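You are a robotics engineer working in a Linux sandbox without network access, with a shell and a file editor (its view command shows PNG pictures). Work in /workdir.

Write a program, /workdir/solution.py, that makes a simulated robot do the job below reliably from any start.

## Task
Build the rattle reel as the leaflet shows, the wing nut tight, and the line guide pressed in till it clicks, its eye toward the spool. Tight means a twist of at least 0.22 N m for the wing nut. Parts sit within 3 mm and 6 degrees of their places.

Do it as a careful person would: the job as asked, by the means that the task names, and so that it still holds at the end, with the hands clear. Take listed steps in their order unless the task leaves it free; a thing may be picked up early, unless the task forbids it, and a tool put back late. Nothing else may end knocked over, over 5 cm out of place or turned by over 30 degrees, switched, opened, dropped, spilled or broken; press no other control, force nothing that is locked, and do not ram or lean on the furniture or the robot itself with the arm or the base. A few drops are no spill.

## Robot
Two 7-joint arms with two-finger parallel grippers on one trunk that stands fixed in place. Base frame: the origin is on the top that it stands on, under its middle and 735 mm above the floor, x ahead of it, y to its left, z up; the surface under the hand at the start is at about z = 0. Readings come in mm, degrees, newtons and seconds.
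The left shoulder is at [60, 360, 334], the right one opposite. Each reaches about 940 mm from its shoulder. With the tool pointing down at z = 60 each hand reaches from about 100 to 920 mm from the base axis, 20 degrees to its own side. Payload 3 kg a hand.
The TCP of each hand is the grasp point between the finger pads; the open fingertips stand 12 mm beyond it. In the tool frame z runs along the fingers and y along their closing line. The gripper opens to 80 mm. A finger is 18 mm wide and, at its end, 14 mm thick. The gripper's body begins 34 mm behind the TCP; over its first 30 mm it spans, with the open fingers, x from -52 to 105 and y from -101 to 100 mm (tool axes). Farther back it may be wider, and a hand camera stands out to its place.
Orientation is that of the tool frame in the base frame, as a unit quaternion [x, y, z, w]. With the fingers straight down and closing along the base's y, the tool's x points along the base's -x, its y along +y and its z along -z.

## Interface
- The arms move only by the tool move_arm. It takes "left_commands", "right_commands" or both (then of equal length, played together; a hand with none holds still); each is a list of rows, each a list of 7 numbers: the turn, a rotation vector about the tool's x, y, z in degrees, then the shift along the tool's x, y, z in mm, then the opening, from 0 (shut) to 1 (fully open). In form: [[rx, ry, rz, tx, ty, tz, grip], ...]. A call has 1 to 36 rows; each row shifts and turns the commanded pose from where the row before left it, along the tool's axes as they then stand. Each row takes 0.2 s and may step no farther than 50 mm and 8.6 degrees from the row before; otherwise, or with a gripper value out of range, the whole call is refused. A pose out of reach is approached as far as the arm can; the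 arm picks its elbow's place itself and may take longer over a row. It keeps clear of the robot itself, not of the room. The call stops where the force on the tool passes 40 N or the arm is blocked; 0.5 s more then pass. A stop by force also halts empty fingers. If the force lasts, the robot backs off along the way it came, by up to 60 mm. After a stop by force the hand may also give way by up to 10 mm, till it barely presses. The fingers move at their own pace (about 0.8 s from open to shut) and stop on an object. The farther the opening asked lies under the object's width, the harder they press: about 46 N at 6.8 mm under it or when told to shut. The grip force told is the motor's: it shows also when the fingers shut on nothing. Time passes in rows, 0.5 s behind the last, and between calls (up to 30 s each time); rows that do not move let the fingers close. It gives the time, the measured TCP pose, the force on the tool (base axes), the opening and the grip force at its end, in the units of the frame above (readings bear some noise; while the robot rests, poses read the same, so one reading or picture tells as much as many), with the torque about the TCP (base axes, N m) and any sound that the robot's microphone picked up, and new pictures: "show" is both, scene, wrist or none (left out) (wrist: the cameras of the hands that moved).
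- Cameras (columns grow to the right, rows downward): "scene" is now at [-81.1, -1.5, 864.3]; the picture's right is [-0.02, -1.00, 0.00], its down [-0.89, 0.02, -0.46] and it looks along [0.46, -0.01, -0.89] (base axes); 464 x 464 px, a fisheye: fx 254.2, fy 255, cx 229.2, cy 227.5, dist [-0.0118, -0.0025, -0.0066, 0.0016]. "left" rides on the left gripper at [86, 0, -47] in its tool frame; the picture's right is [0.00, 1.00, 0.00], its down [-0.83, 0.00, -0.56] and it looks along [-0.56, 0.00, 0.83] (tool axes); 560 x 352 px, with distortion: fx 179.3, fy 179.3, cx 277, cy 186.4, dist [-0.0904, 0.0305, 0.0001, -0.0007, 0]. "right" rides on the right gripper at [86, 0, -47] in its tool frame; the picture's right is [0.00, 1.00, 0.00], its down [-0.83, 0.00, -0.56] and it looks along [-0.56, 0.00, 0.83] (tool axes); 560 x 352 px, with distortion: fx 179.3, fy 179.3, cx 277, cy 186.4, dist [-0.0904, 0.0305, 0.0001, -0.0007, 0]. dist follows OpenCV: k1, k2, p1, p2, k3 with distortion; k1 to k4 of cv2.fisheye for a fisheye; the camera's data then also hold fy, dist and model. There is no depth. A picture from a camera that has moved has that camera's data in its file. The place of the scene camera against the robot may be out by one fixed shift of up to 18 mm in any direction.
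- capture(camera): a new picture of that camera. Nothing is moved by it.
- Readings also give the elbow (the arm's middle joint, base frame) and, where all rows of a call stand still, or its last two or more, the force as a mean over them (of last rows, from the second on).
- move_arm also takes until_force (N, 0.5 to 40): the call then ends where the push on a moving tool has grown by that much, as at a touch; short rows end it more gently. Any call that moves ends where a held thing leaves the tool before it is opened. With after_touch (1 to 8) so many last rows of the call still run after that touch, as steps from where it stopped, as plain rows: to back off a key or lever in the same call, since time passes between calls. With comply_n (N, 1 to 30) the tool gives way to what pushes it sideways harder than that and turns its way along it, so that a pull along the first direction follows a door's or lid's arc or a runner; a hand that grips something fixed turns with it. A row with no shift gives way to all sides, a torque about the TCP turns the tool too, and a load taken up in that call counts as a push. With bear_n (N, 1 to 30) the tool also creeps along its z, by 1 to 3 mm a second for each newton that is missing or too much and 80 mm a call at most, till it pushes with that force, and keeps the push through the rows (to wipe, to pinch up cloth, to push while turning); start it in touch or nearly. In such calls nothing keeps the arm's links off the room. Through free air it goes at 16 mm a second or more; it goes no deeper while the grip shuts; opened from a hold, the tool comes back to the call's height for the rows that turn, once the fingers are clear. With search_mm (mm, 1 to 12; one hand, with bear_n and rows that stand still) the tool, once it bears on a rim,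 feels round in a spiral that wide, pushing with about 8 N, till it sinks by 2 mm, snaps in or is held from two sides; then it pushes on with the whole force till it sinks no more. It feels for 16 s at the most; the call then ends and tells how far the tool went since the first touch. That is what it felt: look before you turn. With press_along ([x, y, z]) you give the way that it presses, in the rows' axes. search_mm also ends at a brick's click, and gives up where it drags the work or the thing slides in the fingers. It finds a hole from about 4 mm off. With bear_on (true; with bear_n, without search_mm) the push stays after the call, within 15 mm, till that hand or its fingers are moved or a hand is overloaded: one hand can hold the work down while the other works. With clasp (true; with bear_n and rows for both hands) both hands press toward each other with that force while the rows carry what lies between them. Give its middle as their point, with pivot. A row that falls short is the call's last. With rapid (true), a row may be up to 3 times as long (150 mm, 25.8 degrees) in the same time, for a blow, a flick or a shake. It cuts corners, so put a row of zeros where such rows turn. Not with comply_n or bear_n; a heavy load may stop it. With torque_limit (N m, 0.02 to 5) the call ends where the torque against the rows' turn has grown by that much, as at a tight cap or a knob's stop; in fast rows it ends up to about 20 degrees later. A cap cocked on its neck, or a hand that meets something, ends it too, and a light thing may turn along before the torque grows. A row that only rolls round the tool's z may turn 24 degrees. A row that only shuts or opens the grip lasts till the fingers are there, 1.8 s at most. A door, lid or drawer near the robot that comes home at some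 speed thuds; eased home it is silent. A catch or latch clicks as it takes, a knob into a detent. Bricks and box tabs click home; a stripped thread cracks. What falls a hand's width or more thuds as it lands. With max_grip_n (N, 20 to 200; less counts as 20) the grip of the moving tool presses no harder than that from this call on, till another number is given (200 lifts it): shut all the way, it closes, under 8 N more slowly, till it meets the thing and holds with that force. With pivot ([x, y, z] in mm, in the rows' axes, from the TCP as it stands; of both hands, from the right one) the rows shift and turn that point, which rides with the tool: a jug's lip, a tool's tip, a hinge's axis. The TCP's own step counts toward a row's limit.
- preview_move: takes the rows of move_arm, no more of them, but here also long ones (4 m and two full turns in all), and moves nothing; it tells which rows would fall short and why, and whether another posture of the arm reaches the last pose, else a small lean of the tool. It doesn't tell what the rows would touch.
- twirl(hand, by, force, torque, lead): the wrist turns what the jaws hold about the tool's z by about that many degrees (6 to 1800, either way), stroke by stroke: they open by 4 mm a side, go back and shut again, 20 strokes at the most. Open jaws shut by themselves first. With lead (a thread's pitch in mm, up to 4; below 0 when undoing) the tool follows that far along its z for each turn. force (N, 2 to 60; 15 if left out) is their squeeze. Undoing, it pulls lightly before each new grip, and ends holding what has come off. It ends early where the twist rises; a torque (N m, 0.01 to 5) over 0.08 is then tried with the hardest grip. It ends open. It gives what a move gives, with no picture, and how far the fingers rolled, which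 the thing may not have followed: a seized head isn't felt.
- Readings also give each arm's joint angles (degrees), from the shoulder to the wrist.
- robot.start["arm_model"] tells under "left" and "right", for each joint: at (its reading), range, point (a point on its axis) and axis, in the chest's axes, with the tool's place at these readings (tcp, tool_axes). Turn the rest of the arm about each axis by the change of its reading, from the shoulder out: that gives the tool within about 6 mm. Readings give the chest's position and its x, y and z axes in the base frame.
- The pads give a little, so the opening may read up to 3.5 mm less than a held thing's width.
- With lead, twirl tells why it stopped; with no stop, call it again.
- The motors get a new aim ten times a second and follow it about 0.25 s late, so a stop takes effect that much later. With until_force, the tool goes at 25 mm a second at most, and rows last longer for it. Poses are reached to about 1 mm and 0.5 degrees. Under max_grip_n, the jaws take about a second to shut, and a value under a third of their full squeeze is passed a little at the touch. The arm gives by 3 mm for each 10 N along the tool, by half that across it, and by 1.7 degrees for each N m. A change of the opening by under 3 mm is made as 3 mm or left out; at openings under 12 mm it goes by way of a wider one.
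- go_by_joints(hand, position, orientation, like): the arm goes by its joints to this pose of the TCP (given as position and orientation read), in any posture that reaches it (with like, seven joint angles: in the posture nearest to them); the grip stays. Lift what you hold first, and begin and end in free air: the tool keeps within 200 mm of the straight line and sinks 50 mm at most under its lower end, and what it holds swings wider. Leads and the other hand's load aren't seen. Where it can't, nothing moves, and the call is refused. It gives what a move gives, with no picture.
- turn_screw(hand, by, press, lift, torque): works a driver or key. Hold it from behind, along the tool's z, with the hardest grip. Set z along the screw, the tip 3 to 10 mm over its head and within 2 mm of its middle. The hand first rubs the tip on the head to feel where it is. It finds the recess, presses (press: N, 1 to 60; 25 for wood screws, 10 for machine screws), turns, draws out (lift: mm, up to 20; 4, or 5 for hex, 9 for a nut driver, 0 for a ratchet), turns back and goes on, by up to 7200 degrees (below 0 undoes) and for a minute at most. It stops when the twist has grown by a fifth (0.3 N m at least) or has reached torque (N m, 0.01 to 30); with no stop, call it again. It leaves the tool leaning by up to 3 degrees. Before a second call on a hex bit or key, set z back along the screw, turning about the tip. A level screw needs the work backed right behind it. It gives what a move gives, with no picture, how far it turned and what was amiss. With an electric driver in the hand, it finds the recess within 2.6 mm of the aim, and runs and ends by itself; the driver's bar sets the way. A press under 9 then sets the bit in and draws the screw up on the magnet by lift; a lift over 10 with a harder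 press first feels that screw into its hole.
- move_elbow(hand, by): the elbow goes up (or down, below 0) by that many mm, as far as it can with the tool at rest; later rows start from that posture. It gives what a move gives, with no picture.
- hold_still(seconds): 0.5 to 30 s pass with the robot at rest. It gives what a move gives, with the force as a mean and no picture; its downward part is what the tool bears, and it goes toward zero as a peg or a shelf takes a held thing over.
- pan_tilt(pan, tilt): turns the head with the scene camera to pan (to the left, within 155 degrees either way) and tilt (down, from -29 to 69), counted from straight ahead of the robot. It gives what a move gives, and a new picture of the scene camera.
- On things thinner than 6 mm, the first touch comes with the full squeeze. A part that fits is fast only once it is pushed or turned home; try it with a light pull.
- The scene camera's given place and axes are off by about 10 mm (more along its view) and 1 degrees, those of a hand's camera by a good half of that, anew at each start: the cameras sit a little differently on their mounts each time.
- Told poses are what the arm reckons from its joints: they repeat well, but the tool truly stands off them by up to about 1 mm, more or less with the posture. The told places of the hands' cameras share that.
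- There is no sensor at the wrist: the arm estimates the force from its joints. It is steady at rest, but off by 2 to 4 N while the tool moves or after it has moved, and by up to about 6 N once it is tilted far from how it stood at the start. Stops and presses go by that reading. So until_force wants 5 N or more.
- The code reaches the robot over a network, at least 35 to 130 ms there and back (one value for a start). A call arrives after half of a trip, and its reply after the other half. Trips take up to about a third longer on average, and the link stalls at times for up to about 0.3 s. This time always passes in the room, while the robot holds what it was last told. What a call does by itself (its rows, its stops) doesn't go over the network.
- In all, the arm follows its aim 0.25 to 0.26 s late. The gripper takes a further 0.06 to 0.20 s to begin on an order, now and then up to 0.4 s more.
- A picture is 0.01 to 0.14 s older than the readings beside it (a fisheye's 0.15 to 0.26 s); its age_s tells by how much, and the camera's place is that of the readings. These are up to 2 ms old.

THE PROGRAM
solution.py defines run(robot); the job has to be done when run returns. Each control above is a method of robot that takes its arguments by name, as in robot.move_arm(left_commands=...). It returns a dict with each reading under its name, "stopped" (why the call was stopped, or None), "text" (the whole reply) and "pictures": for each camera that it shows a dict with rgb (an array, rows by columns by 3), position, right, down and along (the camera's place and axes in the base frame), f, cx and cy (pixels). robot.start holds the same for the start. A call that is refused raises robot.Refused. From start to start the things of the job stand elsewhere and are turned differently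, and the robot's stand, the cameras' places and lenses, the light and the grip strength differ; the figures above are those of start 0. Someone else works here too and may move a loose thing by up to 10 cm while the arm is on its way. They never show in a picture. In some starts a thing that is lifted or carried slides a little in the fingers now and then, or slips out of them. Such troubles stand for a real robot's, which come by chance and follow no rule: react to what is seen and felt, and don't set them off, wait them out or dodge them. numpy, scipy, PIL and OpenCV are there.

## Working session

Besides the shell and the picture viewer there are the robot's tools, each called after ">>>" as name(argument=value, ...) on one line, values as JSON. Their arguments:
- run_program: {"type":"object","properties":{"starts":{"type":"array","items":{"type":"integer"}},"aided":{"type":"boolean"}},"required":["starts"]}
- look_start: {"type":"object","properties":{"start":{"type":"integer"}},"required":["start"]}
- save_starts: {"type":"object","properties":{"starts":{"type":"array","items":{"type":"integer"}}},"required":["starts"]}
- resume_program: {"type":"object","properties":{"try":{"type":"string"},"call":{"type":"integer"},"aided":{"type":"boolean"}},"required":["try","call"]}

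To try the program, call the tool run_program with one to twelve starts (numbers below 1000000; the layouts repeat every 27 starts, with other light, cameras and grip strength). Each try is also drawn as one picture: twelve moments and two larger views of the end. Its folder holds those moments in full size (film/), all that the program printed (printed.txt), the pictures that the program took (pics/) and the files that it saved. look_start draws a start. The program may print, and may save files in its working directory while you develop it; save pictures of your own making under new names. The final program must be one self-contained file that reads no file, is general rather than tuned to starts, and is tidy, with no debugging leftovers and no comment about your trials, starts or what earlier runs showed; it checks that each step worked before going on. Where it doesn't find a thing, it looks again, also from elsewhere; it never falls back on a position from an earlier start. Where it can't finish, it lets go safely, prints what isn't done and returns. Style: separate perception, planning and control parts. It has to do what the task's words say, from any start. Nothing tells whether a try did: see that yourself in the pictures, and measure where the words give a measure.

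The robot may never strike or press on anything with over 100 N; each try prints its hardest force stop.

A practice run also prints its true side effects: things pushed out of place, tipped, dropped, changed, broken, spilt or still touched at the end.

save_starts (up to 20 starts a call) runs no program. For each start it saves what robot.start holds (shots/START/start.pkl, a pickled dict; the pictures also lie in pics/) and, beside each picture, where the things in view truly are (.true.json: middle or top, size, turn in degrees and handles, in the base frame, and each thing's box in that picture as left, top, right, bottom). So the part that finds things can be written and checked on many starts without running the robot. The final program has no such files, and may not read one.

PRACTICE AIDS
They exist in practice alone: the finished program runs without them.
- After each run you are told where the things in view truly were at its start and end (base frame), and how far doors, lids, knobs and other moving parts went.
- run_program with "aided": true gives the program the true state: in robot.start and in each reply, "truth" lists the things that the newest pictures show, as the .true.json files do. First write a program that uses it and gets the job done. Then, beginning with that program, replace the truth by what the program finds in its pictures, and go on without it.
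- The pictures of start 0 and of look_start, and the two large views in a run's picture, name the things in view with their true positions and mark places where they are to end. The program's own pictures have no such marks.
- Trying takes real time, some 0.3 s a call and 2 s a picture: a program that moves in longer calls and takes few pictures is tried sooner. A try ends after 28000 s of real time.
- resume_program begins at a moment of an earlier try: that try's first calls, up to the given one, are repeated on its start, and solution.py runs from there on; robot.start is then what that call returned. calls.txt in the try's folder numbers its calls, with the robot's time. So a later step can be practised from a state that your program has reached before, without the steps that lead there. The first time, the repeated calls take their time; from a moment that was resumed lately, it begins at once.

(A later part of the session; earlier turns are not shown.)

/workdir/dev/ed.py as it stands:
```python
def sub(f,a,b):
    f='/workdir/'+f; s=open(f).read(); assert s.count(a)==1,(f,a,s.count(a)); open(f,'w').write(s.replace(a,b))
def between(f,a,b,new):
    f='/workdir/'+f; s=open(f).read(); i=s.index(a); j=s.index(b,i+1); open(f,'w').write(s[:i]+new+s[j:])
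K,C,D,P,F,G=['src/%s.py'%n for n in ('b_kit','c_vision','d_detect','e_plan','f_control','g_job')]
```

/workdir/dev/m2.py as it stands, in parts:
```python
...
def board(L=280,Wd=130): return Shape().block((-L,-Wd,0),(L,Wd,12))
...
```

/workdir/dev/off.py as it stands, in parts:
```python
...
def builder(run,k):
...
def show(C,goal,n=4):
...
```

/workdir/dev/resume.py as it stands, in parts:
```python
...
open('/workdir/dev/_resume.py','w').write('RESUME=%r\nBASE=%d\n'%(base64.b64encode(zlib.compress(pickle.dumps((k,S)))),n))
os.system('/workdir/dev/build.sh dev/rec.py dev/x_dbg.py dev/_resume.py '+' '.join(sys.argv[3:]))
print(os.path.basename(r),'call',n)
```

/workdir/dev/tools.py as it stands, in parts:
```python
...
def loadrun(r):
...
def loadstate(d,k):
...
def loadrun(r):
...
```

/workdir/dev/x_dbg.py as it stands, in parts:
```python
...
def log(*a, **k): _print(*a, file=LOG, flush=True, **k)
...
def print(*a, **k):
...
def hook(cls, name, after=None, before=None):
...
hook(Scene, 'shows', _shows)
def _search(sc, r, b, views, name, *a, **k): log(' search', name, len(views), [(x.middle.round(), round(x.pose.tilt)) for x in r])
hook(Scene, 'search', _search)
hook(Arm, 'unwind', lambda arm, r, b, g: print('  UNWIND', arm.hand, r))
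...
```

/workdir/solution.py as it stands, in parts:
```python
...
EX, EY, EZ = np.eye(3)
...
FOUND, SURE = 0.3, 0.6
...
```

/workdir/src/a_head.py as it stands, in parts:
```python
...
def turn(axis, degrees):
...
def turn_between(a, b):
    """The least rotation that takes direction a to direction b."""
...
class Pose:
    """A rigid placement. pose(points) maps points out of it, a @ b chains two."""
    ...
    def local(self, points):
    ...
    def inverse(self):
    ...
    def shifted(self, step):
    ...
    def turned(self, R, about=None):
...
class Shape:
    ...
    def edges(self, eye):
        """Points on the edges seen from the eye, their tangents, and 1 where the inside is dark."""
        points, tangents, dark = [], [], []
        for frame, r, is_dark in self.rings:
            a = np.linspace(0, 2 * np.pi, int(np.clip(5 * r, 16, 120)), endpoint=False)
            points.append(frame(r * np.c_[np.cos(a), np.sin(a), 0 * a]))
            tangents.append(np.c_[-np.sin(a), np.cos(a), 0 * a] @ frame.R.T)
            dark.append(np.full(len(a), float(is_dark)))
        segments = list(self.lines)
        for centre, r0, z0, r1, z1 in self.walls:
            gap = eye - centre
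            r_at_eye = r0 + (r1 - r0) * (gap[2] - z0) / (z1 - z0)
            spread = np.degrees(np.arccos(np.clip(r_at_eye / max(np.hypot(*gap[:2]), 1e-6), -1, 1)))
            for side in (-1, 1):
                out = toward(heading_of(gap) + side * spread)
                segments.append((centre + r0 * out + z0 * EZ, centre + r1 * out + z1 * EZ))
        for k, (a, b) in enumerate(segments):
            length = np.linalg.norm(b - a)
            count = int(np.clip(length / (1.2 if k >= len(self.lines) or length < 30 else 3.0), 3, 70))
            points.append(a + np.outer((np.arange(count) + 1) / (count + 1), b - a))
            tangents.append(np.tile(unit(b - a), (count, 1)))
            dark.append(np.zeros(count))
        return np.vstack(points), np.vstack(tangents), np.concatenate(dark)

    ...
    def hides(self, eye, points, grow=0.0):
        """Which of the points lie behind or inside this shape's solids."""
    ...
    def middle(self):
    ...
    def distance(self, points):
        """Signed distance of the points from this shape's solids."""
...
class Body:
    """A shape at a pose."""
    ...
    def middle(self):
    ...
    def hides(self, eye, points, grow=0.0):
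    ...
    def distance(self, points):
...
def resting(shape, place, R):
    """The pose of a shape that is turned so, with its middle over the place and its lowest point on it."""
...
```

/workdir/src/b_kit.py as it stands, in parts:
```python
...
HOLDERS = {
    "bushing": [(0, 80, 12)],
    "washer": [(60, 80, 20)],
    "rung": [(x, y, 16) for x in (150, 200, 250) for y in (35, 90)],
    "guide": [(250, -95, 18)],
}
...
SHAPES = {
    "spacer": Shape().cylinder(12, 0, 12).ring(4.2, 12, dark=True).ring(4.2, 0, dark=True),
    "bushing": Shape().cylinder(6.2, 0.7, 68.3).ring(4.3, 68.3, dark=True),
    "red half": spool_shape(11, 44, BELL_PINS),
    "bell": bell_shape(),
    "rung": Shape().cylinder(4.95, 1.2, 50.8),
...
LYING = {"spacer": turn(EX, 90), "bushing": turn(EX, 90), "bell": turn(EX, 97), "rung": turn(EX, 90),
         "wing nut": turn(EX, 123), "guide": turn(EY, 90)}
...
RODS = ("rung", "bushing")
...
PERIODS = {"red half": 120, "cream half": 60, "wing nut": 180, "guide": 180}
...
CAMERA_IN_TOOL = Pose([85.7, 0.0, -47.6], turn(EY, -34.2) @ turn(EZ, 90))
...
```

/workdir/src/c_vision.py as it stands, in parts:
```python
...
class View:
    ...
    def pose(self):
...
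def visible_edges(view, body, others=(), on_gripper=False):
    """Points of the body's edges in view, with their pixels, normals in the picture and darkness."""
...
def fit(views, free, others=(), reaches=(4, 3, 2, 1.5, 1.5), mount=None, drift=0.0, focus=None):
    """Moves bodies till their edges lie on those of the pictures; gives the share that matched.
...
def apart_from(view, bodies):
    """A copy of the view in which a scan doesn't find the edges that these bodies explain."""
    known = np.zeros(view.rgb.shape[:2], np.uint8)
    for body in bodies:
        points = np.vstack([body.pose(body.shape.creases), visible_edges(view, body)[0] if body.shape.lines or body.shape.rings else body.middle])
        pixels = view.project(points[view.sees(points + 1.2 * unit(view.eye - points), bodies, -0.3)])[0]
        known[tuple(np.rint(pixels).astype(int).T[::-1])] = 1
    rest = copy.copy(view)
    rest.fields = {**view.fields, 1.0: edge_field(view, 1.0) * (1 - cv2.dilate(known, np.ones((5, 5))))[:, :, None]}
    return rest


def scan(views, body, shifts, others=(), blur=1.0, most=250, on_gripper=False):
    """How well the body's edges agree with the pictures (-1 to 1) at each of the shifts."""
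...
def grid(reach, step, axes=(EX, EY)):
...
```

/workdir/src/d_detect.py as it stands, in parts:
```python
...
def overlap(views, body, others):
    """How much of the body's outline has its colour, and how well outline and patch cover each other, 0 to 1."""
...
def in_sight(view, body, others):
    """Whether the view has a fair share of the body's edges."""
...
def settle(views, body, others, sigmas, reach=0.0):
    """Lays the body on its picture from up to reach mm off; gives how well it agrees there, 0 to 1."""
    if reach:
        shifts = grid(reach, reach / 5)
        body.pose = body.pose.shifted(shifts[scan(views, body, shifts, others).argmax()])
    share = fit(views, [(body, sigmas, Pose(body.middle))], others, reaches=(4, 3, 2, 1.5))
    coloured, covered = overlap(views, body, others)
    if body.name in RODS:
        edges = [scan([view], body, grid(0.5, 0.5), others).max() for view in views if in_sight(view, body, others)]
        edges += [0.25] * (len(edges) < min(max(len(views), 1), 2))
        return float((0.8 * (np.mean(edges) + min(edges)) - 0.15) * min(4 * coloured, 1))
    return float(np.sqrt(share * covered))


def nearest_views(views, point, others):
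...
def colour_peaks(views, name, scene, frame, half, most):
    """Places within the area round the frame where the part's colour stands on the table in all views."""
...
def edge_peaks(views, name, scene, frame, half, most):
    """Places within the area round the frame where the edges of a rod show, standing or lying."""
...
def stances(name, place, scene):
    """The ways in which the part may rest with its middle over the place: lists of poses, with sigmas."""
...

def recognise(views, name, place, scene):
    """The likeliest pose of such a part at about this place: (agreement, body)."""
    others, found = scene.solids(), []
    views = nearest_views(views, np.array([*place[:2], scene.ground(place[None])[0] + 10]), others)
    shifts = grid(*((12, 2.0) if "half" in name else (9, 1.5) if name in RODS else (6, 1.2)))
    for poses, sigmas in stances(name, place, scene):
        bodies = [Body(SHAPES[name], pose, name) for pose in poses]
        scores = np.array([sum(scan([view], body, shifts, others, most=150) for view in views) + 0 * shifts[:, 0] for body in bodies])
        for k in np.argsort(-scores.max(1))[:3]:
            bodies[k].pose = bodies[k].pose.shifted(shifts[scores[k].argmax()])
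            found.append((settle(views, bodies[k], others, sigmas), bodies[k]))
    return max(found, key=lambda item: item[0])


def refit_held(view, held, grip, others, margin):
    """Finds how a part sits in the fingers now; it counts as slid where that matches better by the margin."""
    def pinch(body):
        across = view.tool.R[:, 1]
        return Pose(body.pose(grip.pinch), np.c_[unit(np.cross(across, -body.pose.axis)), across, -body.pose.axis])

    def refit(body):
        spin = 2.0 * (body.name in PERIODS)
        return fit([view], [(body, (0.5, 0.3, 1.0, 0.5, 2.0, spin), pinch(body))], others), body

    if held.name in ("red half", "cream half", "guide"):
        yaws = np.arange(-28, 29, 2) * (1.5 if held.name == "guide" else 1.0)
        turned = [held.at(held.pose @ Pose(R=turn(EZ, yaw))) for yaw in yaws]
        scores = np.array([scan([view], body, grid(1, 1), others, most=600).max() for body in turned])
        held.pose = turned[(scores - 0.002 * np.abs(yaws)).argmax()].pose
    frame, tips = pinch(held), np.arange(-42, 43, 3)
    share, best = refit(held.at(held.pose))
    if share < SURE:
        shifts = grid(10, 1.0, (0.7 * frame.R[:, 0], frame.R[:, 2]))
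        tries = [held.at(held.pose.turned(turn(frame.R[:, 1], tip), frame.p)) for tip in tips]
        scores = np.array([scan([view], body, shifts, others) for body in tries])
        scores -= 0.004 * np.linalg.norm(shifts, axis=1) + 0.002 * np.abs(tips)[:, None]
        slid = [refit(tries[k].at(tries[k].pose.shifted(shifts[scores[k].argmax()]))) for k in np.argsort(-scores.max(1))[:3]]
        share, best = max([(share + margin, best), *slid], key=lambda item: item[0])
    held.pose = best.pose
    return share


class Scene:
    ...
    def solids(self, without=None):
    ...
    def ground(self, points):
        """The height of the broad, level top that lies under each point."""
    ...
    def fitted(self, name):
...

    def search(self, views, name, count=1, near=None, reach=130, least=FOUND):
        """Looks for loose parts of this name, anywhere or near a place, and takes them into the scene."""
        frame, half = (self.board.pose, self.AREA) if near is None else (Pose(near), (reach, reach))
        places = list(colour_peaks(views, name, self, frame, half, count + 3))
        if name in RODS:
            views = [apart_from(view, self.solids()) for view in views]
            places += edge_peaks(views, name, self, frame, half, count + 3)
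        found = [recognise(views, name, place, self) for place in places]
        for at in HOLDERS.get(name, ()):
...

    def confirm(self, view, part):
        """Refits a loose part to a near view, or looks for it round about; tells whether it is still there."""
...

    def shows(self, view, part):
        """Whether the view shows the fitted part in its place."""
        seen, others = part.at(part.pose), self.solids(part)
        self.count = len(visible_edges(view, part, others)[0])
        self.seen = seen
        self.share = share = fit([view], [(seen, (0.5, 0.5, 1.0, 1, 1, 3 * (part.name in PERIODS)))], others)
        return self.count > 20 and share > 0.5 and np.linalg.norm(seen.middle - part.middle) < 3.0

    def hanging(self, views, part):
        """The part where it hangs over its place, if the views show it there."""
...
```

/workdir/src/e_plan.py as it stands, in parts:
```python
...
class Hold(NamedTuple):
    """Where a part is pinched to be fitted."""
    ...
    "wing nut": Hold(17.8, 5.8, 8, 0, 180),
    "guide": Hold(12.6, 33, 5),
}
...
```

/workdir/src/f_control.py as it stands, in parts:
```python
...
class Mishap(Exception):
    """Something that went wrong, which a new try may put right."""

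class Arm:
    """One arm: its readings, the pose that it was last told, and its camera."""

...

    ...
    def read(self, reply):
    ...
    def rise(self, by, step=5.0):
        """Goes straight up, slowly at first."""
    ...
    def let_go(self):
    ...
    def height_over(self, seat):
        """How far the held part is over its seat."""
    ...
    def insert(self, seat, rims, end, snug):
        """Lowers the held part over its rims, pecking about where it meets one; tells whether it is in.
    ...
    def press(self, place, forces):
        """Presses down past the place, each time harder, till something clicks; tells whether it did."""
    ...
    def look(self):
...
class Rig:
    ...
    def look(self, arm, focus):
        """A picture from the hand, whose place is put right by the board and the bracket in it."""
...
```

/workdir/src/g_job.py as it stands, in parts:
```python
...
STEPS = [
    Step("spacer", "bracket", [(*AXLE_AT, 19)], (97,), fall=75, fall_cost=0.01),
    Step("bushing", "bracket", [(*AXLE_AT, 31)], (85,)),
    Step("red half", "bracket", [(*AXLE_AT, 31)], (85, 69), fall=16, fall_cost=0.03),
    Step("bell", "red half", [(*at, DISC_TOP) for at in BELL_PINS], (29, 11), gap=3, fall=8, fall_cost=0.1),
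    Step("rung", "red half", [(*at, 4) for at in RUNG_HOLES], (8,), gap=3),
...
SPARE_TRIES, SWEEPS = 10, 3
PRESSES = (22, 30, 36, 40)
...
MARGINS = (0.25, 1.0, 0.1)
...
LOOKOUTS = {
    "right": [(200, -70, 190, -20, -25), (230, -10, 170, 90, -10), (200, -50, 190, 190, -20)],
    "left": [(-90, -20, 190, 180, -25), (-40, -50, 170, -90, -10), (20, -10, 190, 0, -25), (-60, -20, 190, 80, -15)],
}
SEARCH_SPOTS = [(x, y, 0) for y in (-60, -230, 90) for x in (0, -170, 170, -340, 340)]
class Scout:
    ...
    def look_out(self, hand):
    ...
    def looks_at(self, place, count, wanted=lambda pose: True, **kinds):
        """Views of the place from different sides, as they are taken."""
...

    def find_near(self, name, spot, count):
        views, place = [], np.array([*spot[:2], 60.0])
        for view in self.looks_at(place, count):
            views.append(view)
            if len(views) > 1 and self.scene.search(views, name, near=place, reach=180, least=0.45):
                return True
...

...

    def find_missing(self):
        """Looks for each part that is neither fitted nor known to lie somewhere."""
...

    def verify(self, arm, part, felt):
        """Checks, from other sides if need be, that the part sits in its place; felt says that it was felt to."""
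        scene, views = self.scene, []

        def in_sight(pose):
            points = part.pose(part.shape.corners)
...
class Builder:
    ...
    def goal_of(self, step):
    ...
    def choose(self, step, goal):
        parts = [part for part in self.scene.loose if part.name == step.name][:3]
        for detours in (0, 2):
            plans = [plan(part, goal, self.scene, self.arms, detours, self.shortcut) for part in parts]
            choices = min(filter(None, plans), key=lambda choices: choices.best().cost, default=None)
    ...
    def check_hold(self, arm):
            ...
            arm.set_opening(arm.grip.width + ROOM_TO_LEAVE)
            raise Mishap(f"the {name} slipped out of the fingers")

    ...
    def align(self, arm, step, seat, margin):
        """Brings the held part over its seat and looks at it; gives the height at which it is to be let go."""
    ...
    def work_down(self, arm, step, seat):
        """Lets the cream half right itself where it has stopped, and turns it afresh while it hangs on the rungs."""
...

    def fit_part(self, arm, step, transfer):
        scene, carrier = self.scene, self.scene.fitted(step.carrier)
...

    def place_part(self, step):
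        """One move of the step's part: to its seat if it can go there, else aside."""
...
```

```bash
cd /workdir; python3 - <<'E'
import sys; sys.path.insert(0,'dev')
from ed import *
between(D,"def recognise(","def refit_held",'''def can_rest(rod, scene):
    """Whether a rod can stay so: it cuts through nothing, and if it leans, it has a rest or stands in a hole."""
    axis = rod.pose(np.outer(np.linspace(0.1, 1.9, 19), rod.shape.middle))
    axis = axis[np.argsort(axis[:, 2])]
    gaps = np.min([body.distance(axis) for body in scene.solids()], 0)
    in_hole = rod.lowest < scene.ground(axis[:1])[0] - 2
    propped = in_hole or gaps[6:].min() < 10 or not 8 < rod.pose.tilt < 80
    return propped and gaps[4 * in_hole:].min() > 1.0 and scene.stand.distance(axis).min() > 20


def recognise(views, name, place, scene):
    """The likeliest pose of such a part at about this place: (agreement, body)."""
    others, found = scene.solids(), []
    views = nearest_views(views, np.array([*place[:2], scene.ground(place[None])[0] + 10]), others)
    shifts = grid(*((12, 2.0) if "half" in name else (9, 1.5) if name in RODS else (6, 1.2)))
    for poses, sigmas in stances(name, place, scene):
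        bodies = [Body(SHAPES[name], pose, name) for pose in poses]
        scores = np.array([sum((scan([view], body, shifts, others, most=150) for view in views), np.zeros(len(shifts)))
                           for body in bodies])
        for k in np.argsort(-scores.max(1))[:3]:
            bodies[k].pose = bodies[k].pose.shifted(shifts[scores[k].argmax()])
            agreement = settle(views, bodies[k], others, sigmas)
            found.append((agreement * (name not in RODS or can_rest(bodies[k], scene)), bodies[k]))
    return max(found, key=lambda item: item[0])


''')
sub(C,'''        points = np.vstack([body.pose(body.shape.creases), visible_edges(view, body)[0] if body.shape.lines or body.shape.rings else body.middle])
''','''        points = body.pose(np.vstack([body.shape.creases, body.shape.edges(body.pose.local(view.eye))[0]]))
''')
sub('src/a_head.py','''        points, tangents, dark = [], [], []
        for frame, r, is_dark''','''        points, tangents, dark = [np.zeros((0, 3))], [np.zeros((0, 3))], [np.zeros(0)]
        for frame, r, is_dark''')
sub(D,'''        self.count = len(visible_edges(view, part, others)[0])
        self.seen = seen
        self.share = share = fit([view], [(seen, (0.5, 0.5, 1.0, 1, 1, 3 * (part.name in PERIODS)))], others)
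        return self.count > 20 and share > 0.5 and np.linalg.norm(seen.middle - part.middle) < 3.0
''','''        self.count = len(visible_edges(view, part, others)[0])
        self.seen = seen
        self.share = share = fit([view], [(seen, (0.5, 0.5, 1.0, 1, 1, 3 * (part.name in PERIODS)))], others)
        return (in_sight(view, part, others) and share > 0.5 and overlap([view], seen, others)[0] > 0.15
                and np.linalg.norm(seen.middle - part.middle) < 3.0)
''')
E
python3 -c "import sys;sys.path.insert(0,'dev');exec(open('dev/t_drop.py').read())" | head -40
cat > dev/t_shows.py <<'E'
from off import *
from collections import defaultdict
R=defaultdict(list)
for run in ('037_start2','037_start7','037_start23','030_start6','041_start23'):
    d,V=loadrun(run)
    ks=sorted(k for k in d['states'] if isinstance(k,int))
    for k in ks:
        if k+1 not in ks: continue
        sc,_=loadstate(d,k+1); part=sc.built[-1]; n0,n1=d['states'][k][0],d['states'][k+1][0]
        lo=d['states'][k-2][0] if k-2 in ks else n0
        vs=[(n,v) for n,v in V.items() if lo<n<=n1]
        for n,v in vs:
            present=n==vs[-1][0]
            if v.meta['held'] or (n>n0 and not present): continue
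            j=max(q for q in ks if d['states'][q][0]<n)
            if present: s=sc
            else:
                s,_=loadstate(d,j+1)
                if part.name in('bell','rung','cream half') and len(s.built)<3: continue
                s.built.append(part)
            ok=s.shows(v,part); o=s.solids(part)
            if present or in_sight(v,part,o): R[part.name,present].append((ok,s.share,overlap([v],s.seen,o)[0],s.count/max(len(visible_edges(v,part,on_gripper=True)[0]),1)))
for k in sorted(R):
    a=np.array(R[k],float); print(k,len(a),'yes %.2f'%a[:,0].mean(),'share',np.percentile(a[:,1],[0,50,100]),'col',np.percentile(a[:,2],[0,50,100]),'vis',np.percentile(a[:,3],[0,25,50,100]))
E
python3 -c "import sys;sys.path.insert(0,'dev');exec(open('dev/t_shows.py').read())"
```

```text
044_start109 d207 rung 35s [((295, -145, 21), 100), ((398, -230, 38), 0), ((427, -277, 17), 90), ((517, -177, 17), 90), ((518, -244, 56), 0), ((385, -206, 38), 0)]
   TRUE  0.99 [ 386. -207.   38.] 0 *
   TRUE  0.87 [ 398. -231.   38.] 0 *
   TRUE  0.83 [ 427. -277.   17.] 90 *
   near  0.66 [ 514. -179.   18.] 91 *
   near  0.27 [ 429. -275.   34.] 97 
   near  0.23 [ 527. -246.   42.] 0 
         0.22 [ 459. -262.   47.] 29 
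         0.22 [ 488. -209.   34.] 90 
044_start109 d115 rung 25s [((295, -145, 21), 100), ((517, -177, 17), 90)]
   near  0.43 [ 294. -142.   32.] 12 *
         0.35 [ 487. -284.   42.] 0 
         0.35 [ 526. -245.   42.] 0 
         0.35 [ 522. -320.   42.] 0 
         0.35 [ 561. -281.   42.] 0 
         0.26 [ 108. -128.   18.] 90 
044_start118 d213 rung 45s [((397, -169, 17), 90), ((594, -388, 5), 90), ((396, -173, 27), 86), ((313, -186, 75), 21), ((351, -113, 17), 90), ((332, -134, 17), 90)]
   near  1.14 [ 387. -169.   19.] 95 *
   near  0.98 [ 388. -175.   24.] 74 
   TRUE  0.70 [ 595. -387.    5.] 90 *
         0.32 [ 625. -432.    6.] 93 *
         0.23 [ 623. -430.   12.] 81 
044_start118 d96 rung 28s [((313, -186, 75), 20)]
   TRUE  0.52 [ 313. -186.   76.] 20 *
         0.37 [ 174. -367.   22.] 20 
         0.36 [ 107. -126.   17.] 90 
         0.35 [ 451. -249.   43.] 0 
         0.35 [ 526. -245.   42.] 0 
         0.35 [ 523. -320.   42.] 0 
         0.33 [ 179. -361.   22.] 20 
         0.32 [ 487. -284.   42.] 0 
         0.27 [ 493. -214.   33.] 89 
043_start101 c78 bushing 28s [((283, -203, 37), 90)]
   TRUE  0.74 [ 284. -204.   38.] 87 *
   near  0.52 [ 289. -201.   43.] 75 
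         0.25 [ 276. -164.   42.] 81 
043_start104 c78 bushing 21s [((379, -125, 18), 90)]
   TRUE  0.92 [ 379. -124.   16.] 91 *
   TRUE  0.78 [ 378. -125.   20.] 75 
044_start109 d230 washer 0s [((419, -153, 22), 0)]
('bell', False) 36 yes 0.00 share [0.   0.08 0.46] col [0.  0.  0.4] vis [0.41 0.59 0.74 1.  ]
('bell', True) 9 yes 0.33 share [0.42 0.61 0.85] col [0.53 0.79 0.95] vis [0.24 0.35 0.74 0.88]
('bushing', True) 3 yes 1.00 share [0.52 0.6  0.76] col [0.78 0.85 0.86] vis [0.85 0.85 0.86 0.86]
('cream half', False) 5 yes 0.00 share [0.11 0.13 0.15] col [0.   0.02 0.13] vis [0.81 0.86 0.91 0.92]
('cream half', True) 4 yes 1.00 share [0.66 0.79 0.84] col [0.91 0.93 0.96] vis [0.91 0.91 0.92 0.95]
('red half', False) 11 yes 0.00 share [0.06 0.09 0.14] col [0.   0.03 0.35] vis [0.86 0.9  0.94 1.  ]
('red half', True) 3 yes 1.00 share [0.67 0.76 0.76] col [0.93 0.93 0.95] vis [0.62 0.73 0.85 0.93]
('rung', False) 48 yes 0.00 share [0.03 0.17 0.82] col [0.   0.   0.24] vis [0.43 0.73 0.79 0.83]
('rung', True) 18 yes 1.00 share [0.63 0.86 0.97] col [0.17 0.34 0.49] vis [0.57 0.79 0.8  0.8 ]
('spacer', True) 3 yes 1.00 share [0.82 0.91 0.95] col [0.93 0.95 0.97] vis [0.77 0.79 0.8  0.8 ]
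('washer', False) 12 yes 0.00 share [0.19 0.29 0.39] col [0.   0.   0.02] vis [0.68 0.81 0.82 0.83]
('washer', True) 4 yes 1.00 share [0.73 0.77 0.79] col [0.76 0.79 0.85] vis [0.82 0.82 0.82 0.82]
('wing nut', False) 22 yes 0.00 share [0.08 0.2  0.24] col [0.09 0.17 0.75] vis [0.96 1.   1.   1.  ]
('wing nut', True) 4 yes 1.00 share [0.55 0.69 0.73] col [0.93 0.96 0.96] vis [1. 1. 1. 1.]
```

```bash
cd /workdir; python3 - <<'E'
import sys; sys.path.insert(0,'dev')
from ed import *
sub(D,'''min(4 * coloured, 1)''','''min(6 * coloured, 1)''')
between(D,"    def search(self","    def confirm(",'''    def candidates(self, views, name, count, near=None, reach=130, least=FOUND):
        """What looks like a part of this name, anywhere or near a place: (agreement, body), the likeliest first."""
        frame, half = (self.board.pose, self.AREA) if near is None else (Pose(near), (reach, reach))
        places = list(colour_peaks(views, name, self, frame, half, count + 3))
        if name in RODS:
            views = [apart_from(view, self.solids()) for view in views]
            places += edge_peaks(views, name, self, frame, half, count + 3)
        found = [recognise(views, name, place, self) for place in places]
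        for at in HOLDERS.get(name, ()):
            body = Body(SHAPES[name], self.board.pose @ Pose(at), name)
            seeing = nearest_views(views, body.middle + 8 * EZ, self.solids())
            found.append((settle(seeing, body, self.solids(), (1, 1, 0.5, 0.7, 0.7, 3)) + 0.1, body))
        self.found, taken = found, []
        for agreement, body in sorted(found, key=lambda item: -item[0]):
            doubted = any(np.linalg.norm(body.middle - spot) < 10 for spot in self.empty_spots)
            apart = all(np.linalg.norm(body.middle - other.middle) > 12 for other in self.loose + [b for _, b in taken])
            if agreement > (SURE if doubted else least) and apart:
                taken.append((agreement, body))
                if body.pose.tilt < 3.5:
                    body.pose = body.pose.turned(turn_between(body.pose.axis, EZ), body.middle)
        return taken[:count]

    def search(self, views, name, count=1, **where):
        """Takes the likeliest candidates into the scene as loose parts, and gives them."""
        parts = [body for _, body in self.candidates(views, name, count, **where)]
        self.loose += parts
        return parts

''')
sub(D,'''        return (in_sight(view, part, others) and share > 0.5 and overlap([view], seen, others)[0] > 0.15
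                and np.linalg.norm(seen.middle - part.middle) < 3.0)
''','''        coloured = overlap([view], seen, others)[0]
        return (in_sight(view, part, others) and coloured > 0.1 and share + 0.2 * coloured > 0.56
                and np.linalg.norm(seen.middle - part.middle) < 3.0)
''')
sub(P,'''"guide": Hold(12.6, 33, 5),''','''"guide": Hold(12.6, 33, 5, shallow=3.5),''')
sub(F,'''class Arm:''','''class Slip(Mishap):
    """A part has left the fingers."""


class Arm:''')
between(G,"    def find_near(","    def find_missing",'''    def looks_round(self, part):
        """Views from up to three sides where nothing stands before the part."""
        def unhidden(pose):
            points = part.pose(part.shape.corners)
            hidden = sum(body.hides(pose(CAMERA_IN_TOOL.p), points) for body in self.scene.solids(part))
            return np.mean(hidden == 0) > 0.45

        return self.looks_at(part.middle, 3, unhidden)

    def turns_up(self, views, name, **where):
        """Searches the views for a part, and looks closely at what isn't plain; tells whether it is found."""
        for agreement, part in self.scene.candidates(views, name, 2, **where):
            if agreement > SURE and name not in RODS:
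                self.scene.loose.append(part)
                return True
            if self.scene.search(list(self.looks_round(part)), name, near=part.middle, reach=32, least=0.4):
                return True
            self.scene.empty_spots.append(part.middle)
        return False

    def find_near(self, name, spot, count):
        views = list(self.looks_at(np.array([*spot[:2], 60.0]), count))
        return self.turns_up(views, name, near=spot, reach=180, least=0.4)

    def find(self, name):
        """Looks for a part round where it was last seen, then from the lookouts, then spot by spot."""
        if name in self.last_seen and self.find_near(name, self.last_seen[name], 3):
            return True
        self.sweeps[name] += 1
        return self.sweeps[name] <= SWEEPS and (
            self.turns_up([view for hand in LOOKOUTS for view in self.look_out(hand)], name)
            or any(self.find_near(name, spot, 3) for spot in self.scene.board.pose(SEARCH_SPOTS)))

''')
between(G,"        scene, views = self.scene, []\n\n        def in_sight","            views.append(view)\n            if scene.shows",'''        scene, views = self.scene, []
        for view in itertools.chain([self.rig.look(arm, part.middle)], self.looks_round(part)):
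''')
sub(G,'''        parts = [part for part in self.scene.loose if part.name == step.name][:3]
''','''        parts = [part for part in self.scene.loose if part.name == step.name]
        parts = [part for part in parts if part.lowest > goal.seats[0].p[2] - 10] or parts[:3]
''')
sub(G,'''raise Mishap(f"the {name} slipped out of the fingers")''','''raise Slip(f"the {name} slipped out of the fingers")''')
between(G,"    def fit_part(","    def place_part(",'''    def bring_in(self, arm, step, seat):
        """Takes the held part into this seat on its carrier."""
        carrier, hold = self.scene.fitted(step.carrier), arm.held.pose
        for margin in MARGINS:
            arm.held.pose = hold
            end = self.align(arm, step, seat, margin)
            inside = arm.insert(carrier.pose @ seat, step.rims, end, snug="half" in step.name)
            self.check_hold(arm)
            if inside:
                break
            arm.rise(step.headroom - arm.height_over(carrier.pose @ seat))
        else:
            raise Mishap(f"the {step.name} won't go in")
        if step.name == "guide":
            self.clicked = arm.press(carrier.pose @ seat @ arm.held.pose.inverse(), PRESSES)
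        elif step.name == "cream half" and arm.height_over(carrier.pose @ seat) > 2.5:
            self.work_down(arm, step, carrier.pose @ seat)

    def fit_part(self, arm, step, transfer):
        """Fits the held part and checks that it sits there; one that slips out over its seat may have dropped into it."""
        carrier, place = self.scene.fitted(step.carrier), transfer.seat @ transfer.grip.pose
        seat, felt = carrier.pose.inverse() @ transfer.seat, True
        try:
            self.bring_in(arm, step, seat)
        except Slip:
            felt = False
            if np.linalg.norm((arm.pose.p - place.p)[:2]) > 25:
                raise
        arm.let_go()
        self.scene.built.append(Body(SHAPES[step.name], carrier.pose @ seat, step.name))
        arm.rise(max(place.p[2] + step.headroom, 150, arm.aim.p[2]) - arm.aim.p[2], 20.0)
        self.scout.verify(arm, self.scene.built[-1], felt)

''')
sub('dev/x_dbg.py','''def _search(sc, r, b, views, name, *a, **k): log(' search', name, len(views), [(x.middle.round(), round(x.pose.tilt)) for x in r])
hook(Scene, 'search', _search)''','''def _search(sc, r, b, views, name, *a, **k): log(' search', name, len(views), [(round(q, 2), x.middle.round(), round(x.pose.tilt)) for q, x in r])
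hook(Scene, 'candidates', _search)''')
E
cat > dev/t.py <<'E'
from off import *
rng=np.random.default_rng(0)
for name,k,places in (('guide',15,[(238,-161,31),(184,-100,12),(380,-330,12)]),('rung',8,[(427,-277,12),(362,-146,12),(594,-388,0)]),('bushing',1,[(379,-125,12),(283,-175,31)])):
  for p in places:
    B=builder('037_start7',k); sc=B.scene; step=[s for s in STEPS if s.name==name][0]
    sc.loose=[b for b in sc.loose if b.name!=name]
    yaw=rng.uniform(0,360); b=Body(SHAPES[name],resting(SHAPES[name],np.array(p,float),turn(EZ,yaw)@LYING[name]),name); sc.loose.append(b)
    goal=B.goal_of(step); t0=time.time(); print(name,p,round(yaw))
    try: show(B.choose(step,goal),goal,1)
    except Mishap as e: print('  ',e)
    print('   %.0fs'%(time.time()-t0))
E
python3 -c "import sys;sys.path.insert(0,'dev');exec(open('dev/t.py').read())"
```

```text
guide (238, -161, 31) 229
   no guide is seen where a hand can take it
   3s
guide (184, -100, 12) 97
   aside right c8.6 pick hd -83 [ 0.05 -0.4  -0.91] place [ 384. -368.   44.] hd -90 [ 0.    0.91 -0.41] tilt 0
   3s
guide (380, -330, 12) 15
   aside right c6.8 pick hd 15 [-0.71 -0.19 -0.68] place [227.   8.  47.] hd 120 [-0.34  0.59 -0.73] tilt 0
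   2s
rung (427, -277, 12) 6
   no rung is seen where a hand can take it
   13s
rung (362, -146, 12) 293
   no rung is seen where a hand can take it
   13s
rung (594, -388, 0) 329
   aside right c11.3 pick hd 59 [ 0.27  0.44 -0.86] place [ 387. -332.   47.] hd 30 [-0.74 -0.43 -0.52] tilt 0
   3s
bushing (379, -125, 12) 218
   aside left c16.0 pick hd -52 [ 0.  0. -1.] place [ 151. -144.   25.] hd -90 [ 0.  0. -1.] tilt 90
   10s
bushing (283, -175, 31) 263
   aside left c14.7 pick hd -7 [ 0.  0. -1.] place [ 370. -356.   26.] hd -90 [ 0.  0. -1.] tilt 90
   8s
```

```bash
cd /workdir; ls; ls dev; wc -l src/*; ls runs | tail -15
```

```text
__pycache__
dev
pics
runs
shots
solution.py
src
start0
_last.py
_resume.py
ba.py
base0.py
build.sh
cal.pkl
e1.py
ed.py
heldstat.py
lv.py
m1.py
m2.py
m3.py
o1.txt
o2.txt
off.py
pv.py
reach.pkl
rec.py
resume.py
scene0.pkl
scene12.pkl
scene2.pkl
scene21.pkl
scene23.pkl
scene24.pkl
scene3.pkl
scene7.pkl
scene8.pkl
scene9.pkl
src_bak1
src_bak2
t.py
t1.py
t2.py
t3.py
t_board.py
t_cal.py
t_drop.py
t_find.py
t_hand.py
t_hand2.py
t_j4.py
t_plan.py
t_shows.py
t_top.py
tools.py
up.py
x_data.py
x_dbg.py
x_drop.py
x_e.py
x_hand.py
x_probe.py
x_reach.py
   278 src/a_head.py
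   173 src/b_kit.py
   261 src/c_vision.py
   395 src/d_detect.py
   453 src/e_plan.py
   304 src/f_control.py
   483 src/g_job.py
  2347 total
037_start2
037_start23
037_start7
037_start8
038_start23
039_start23
040_start23
041_start23
042_start8
043_start101
043_start104
044_start109
044_start112
044_start118
045_start24
```

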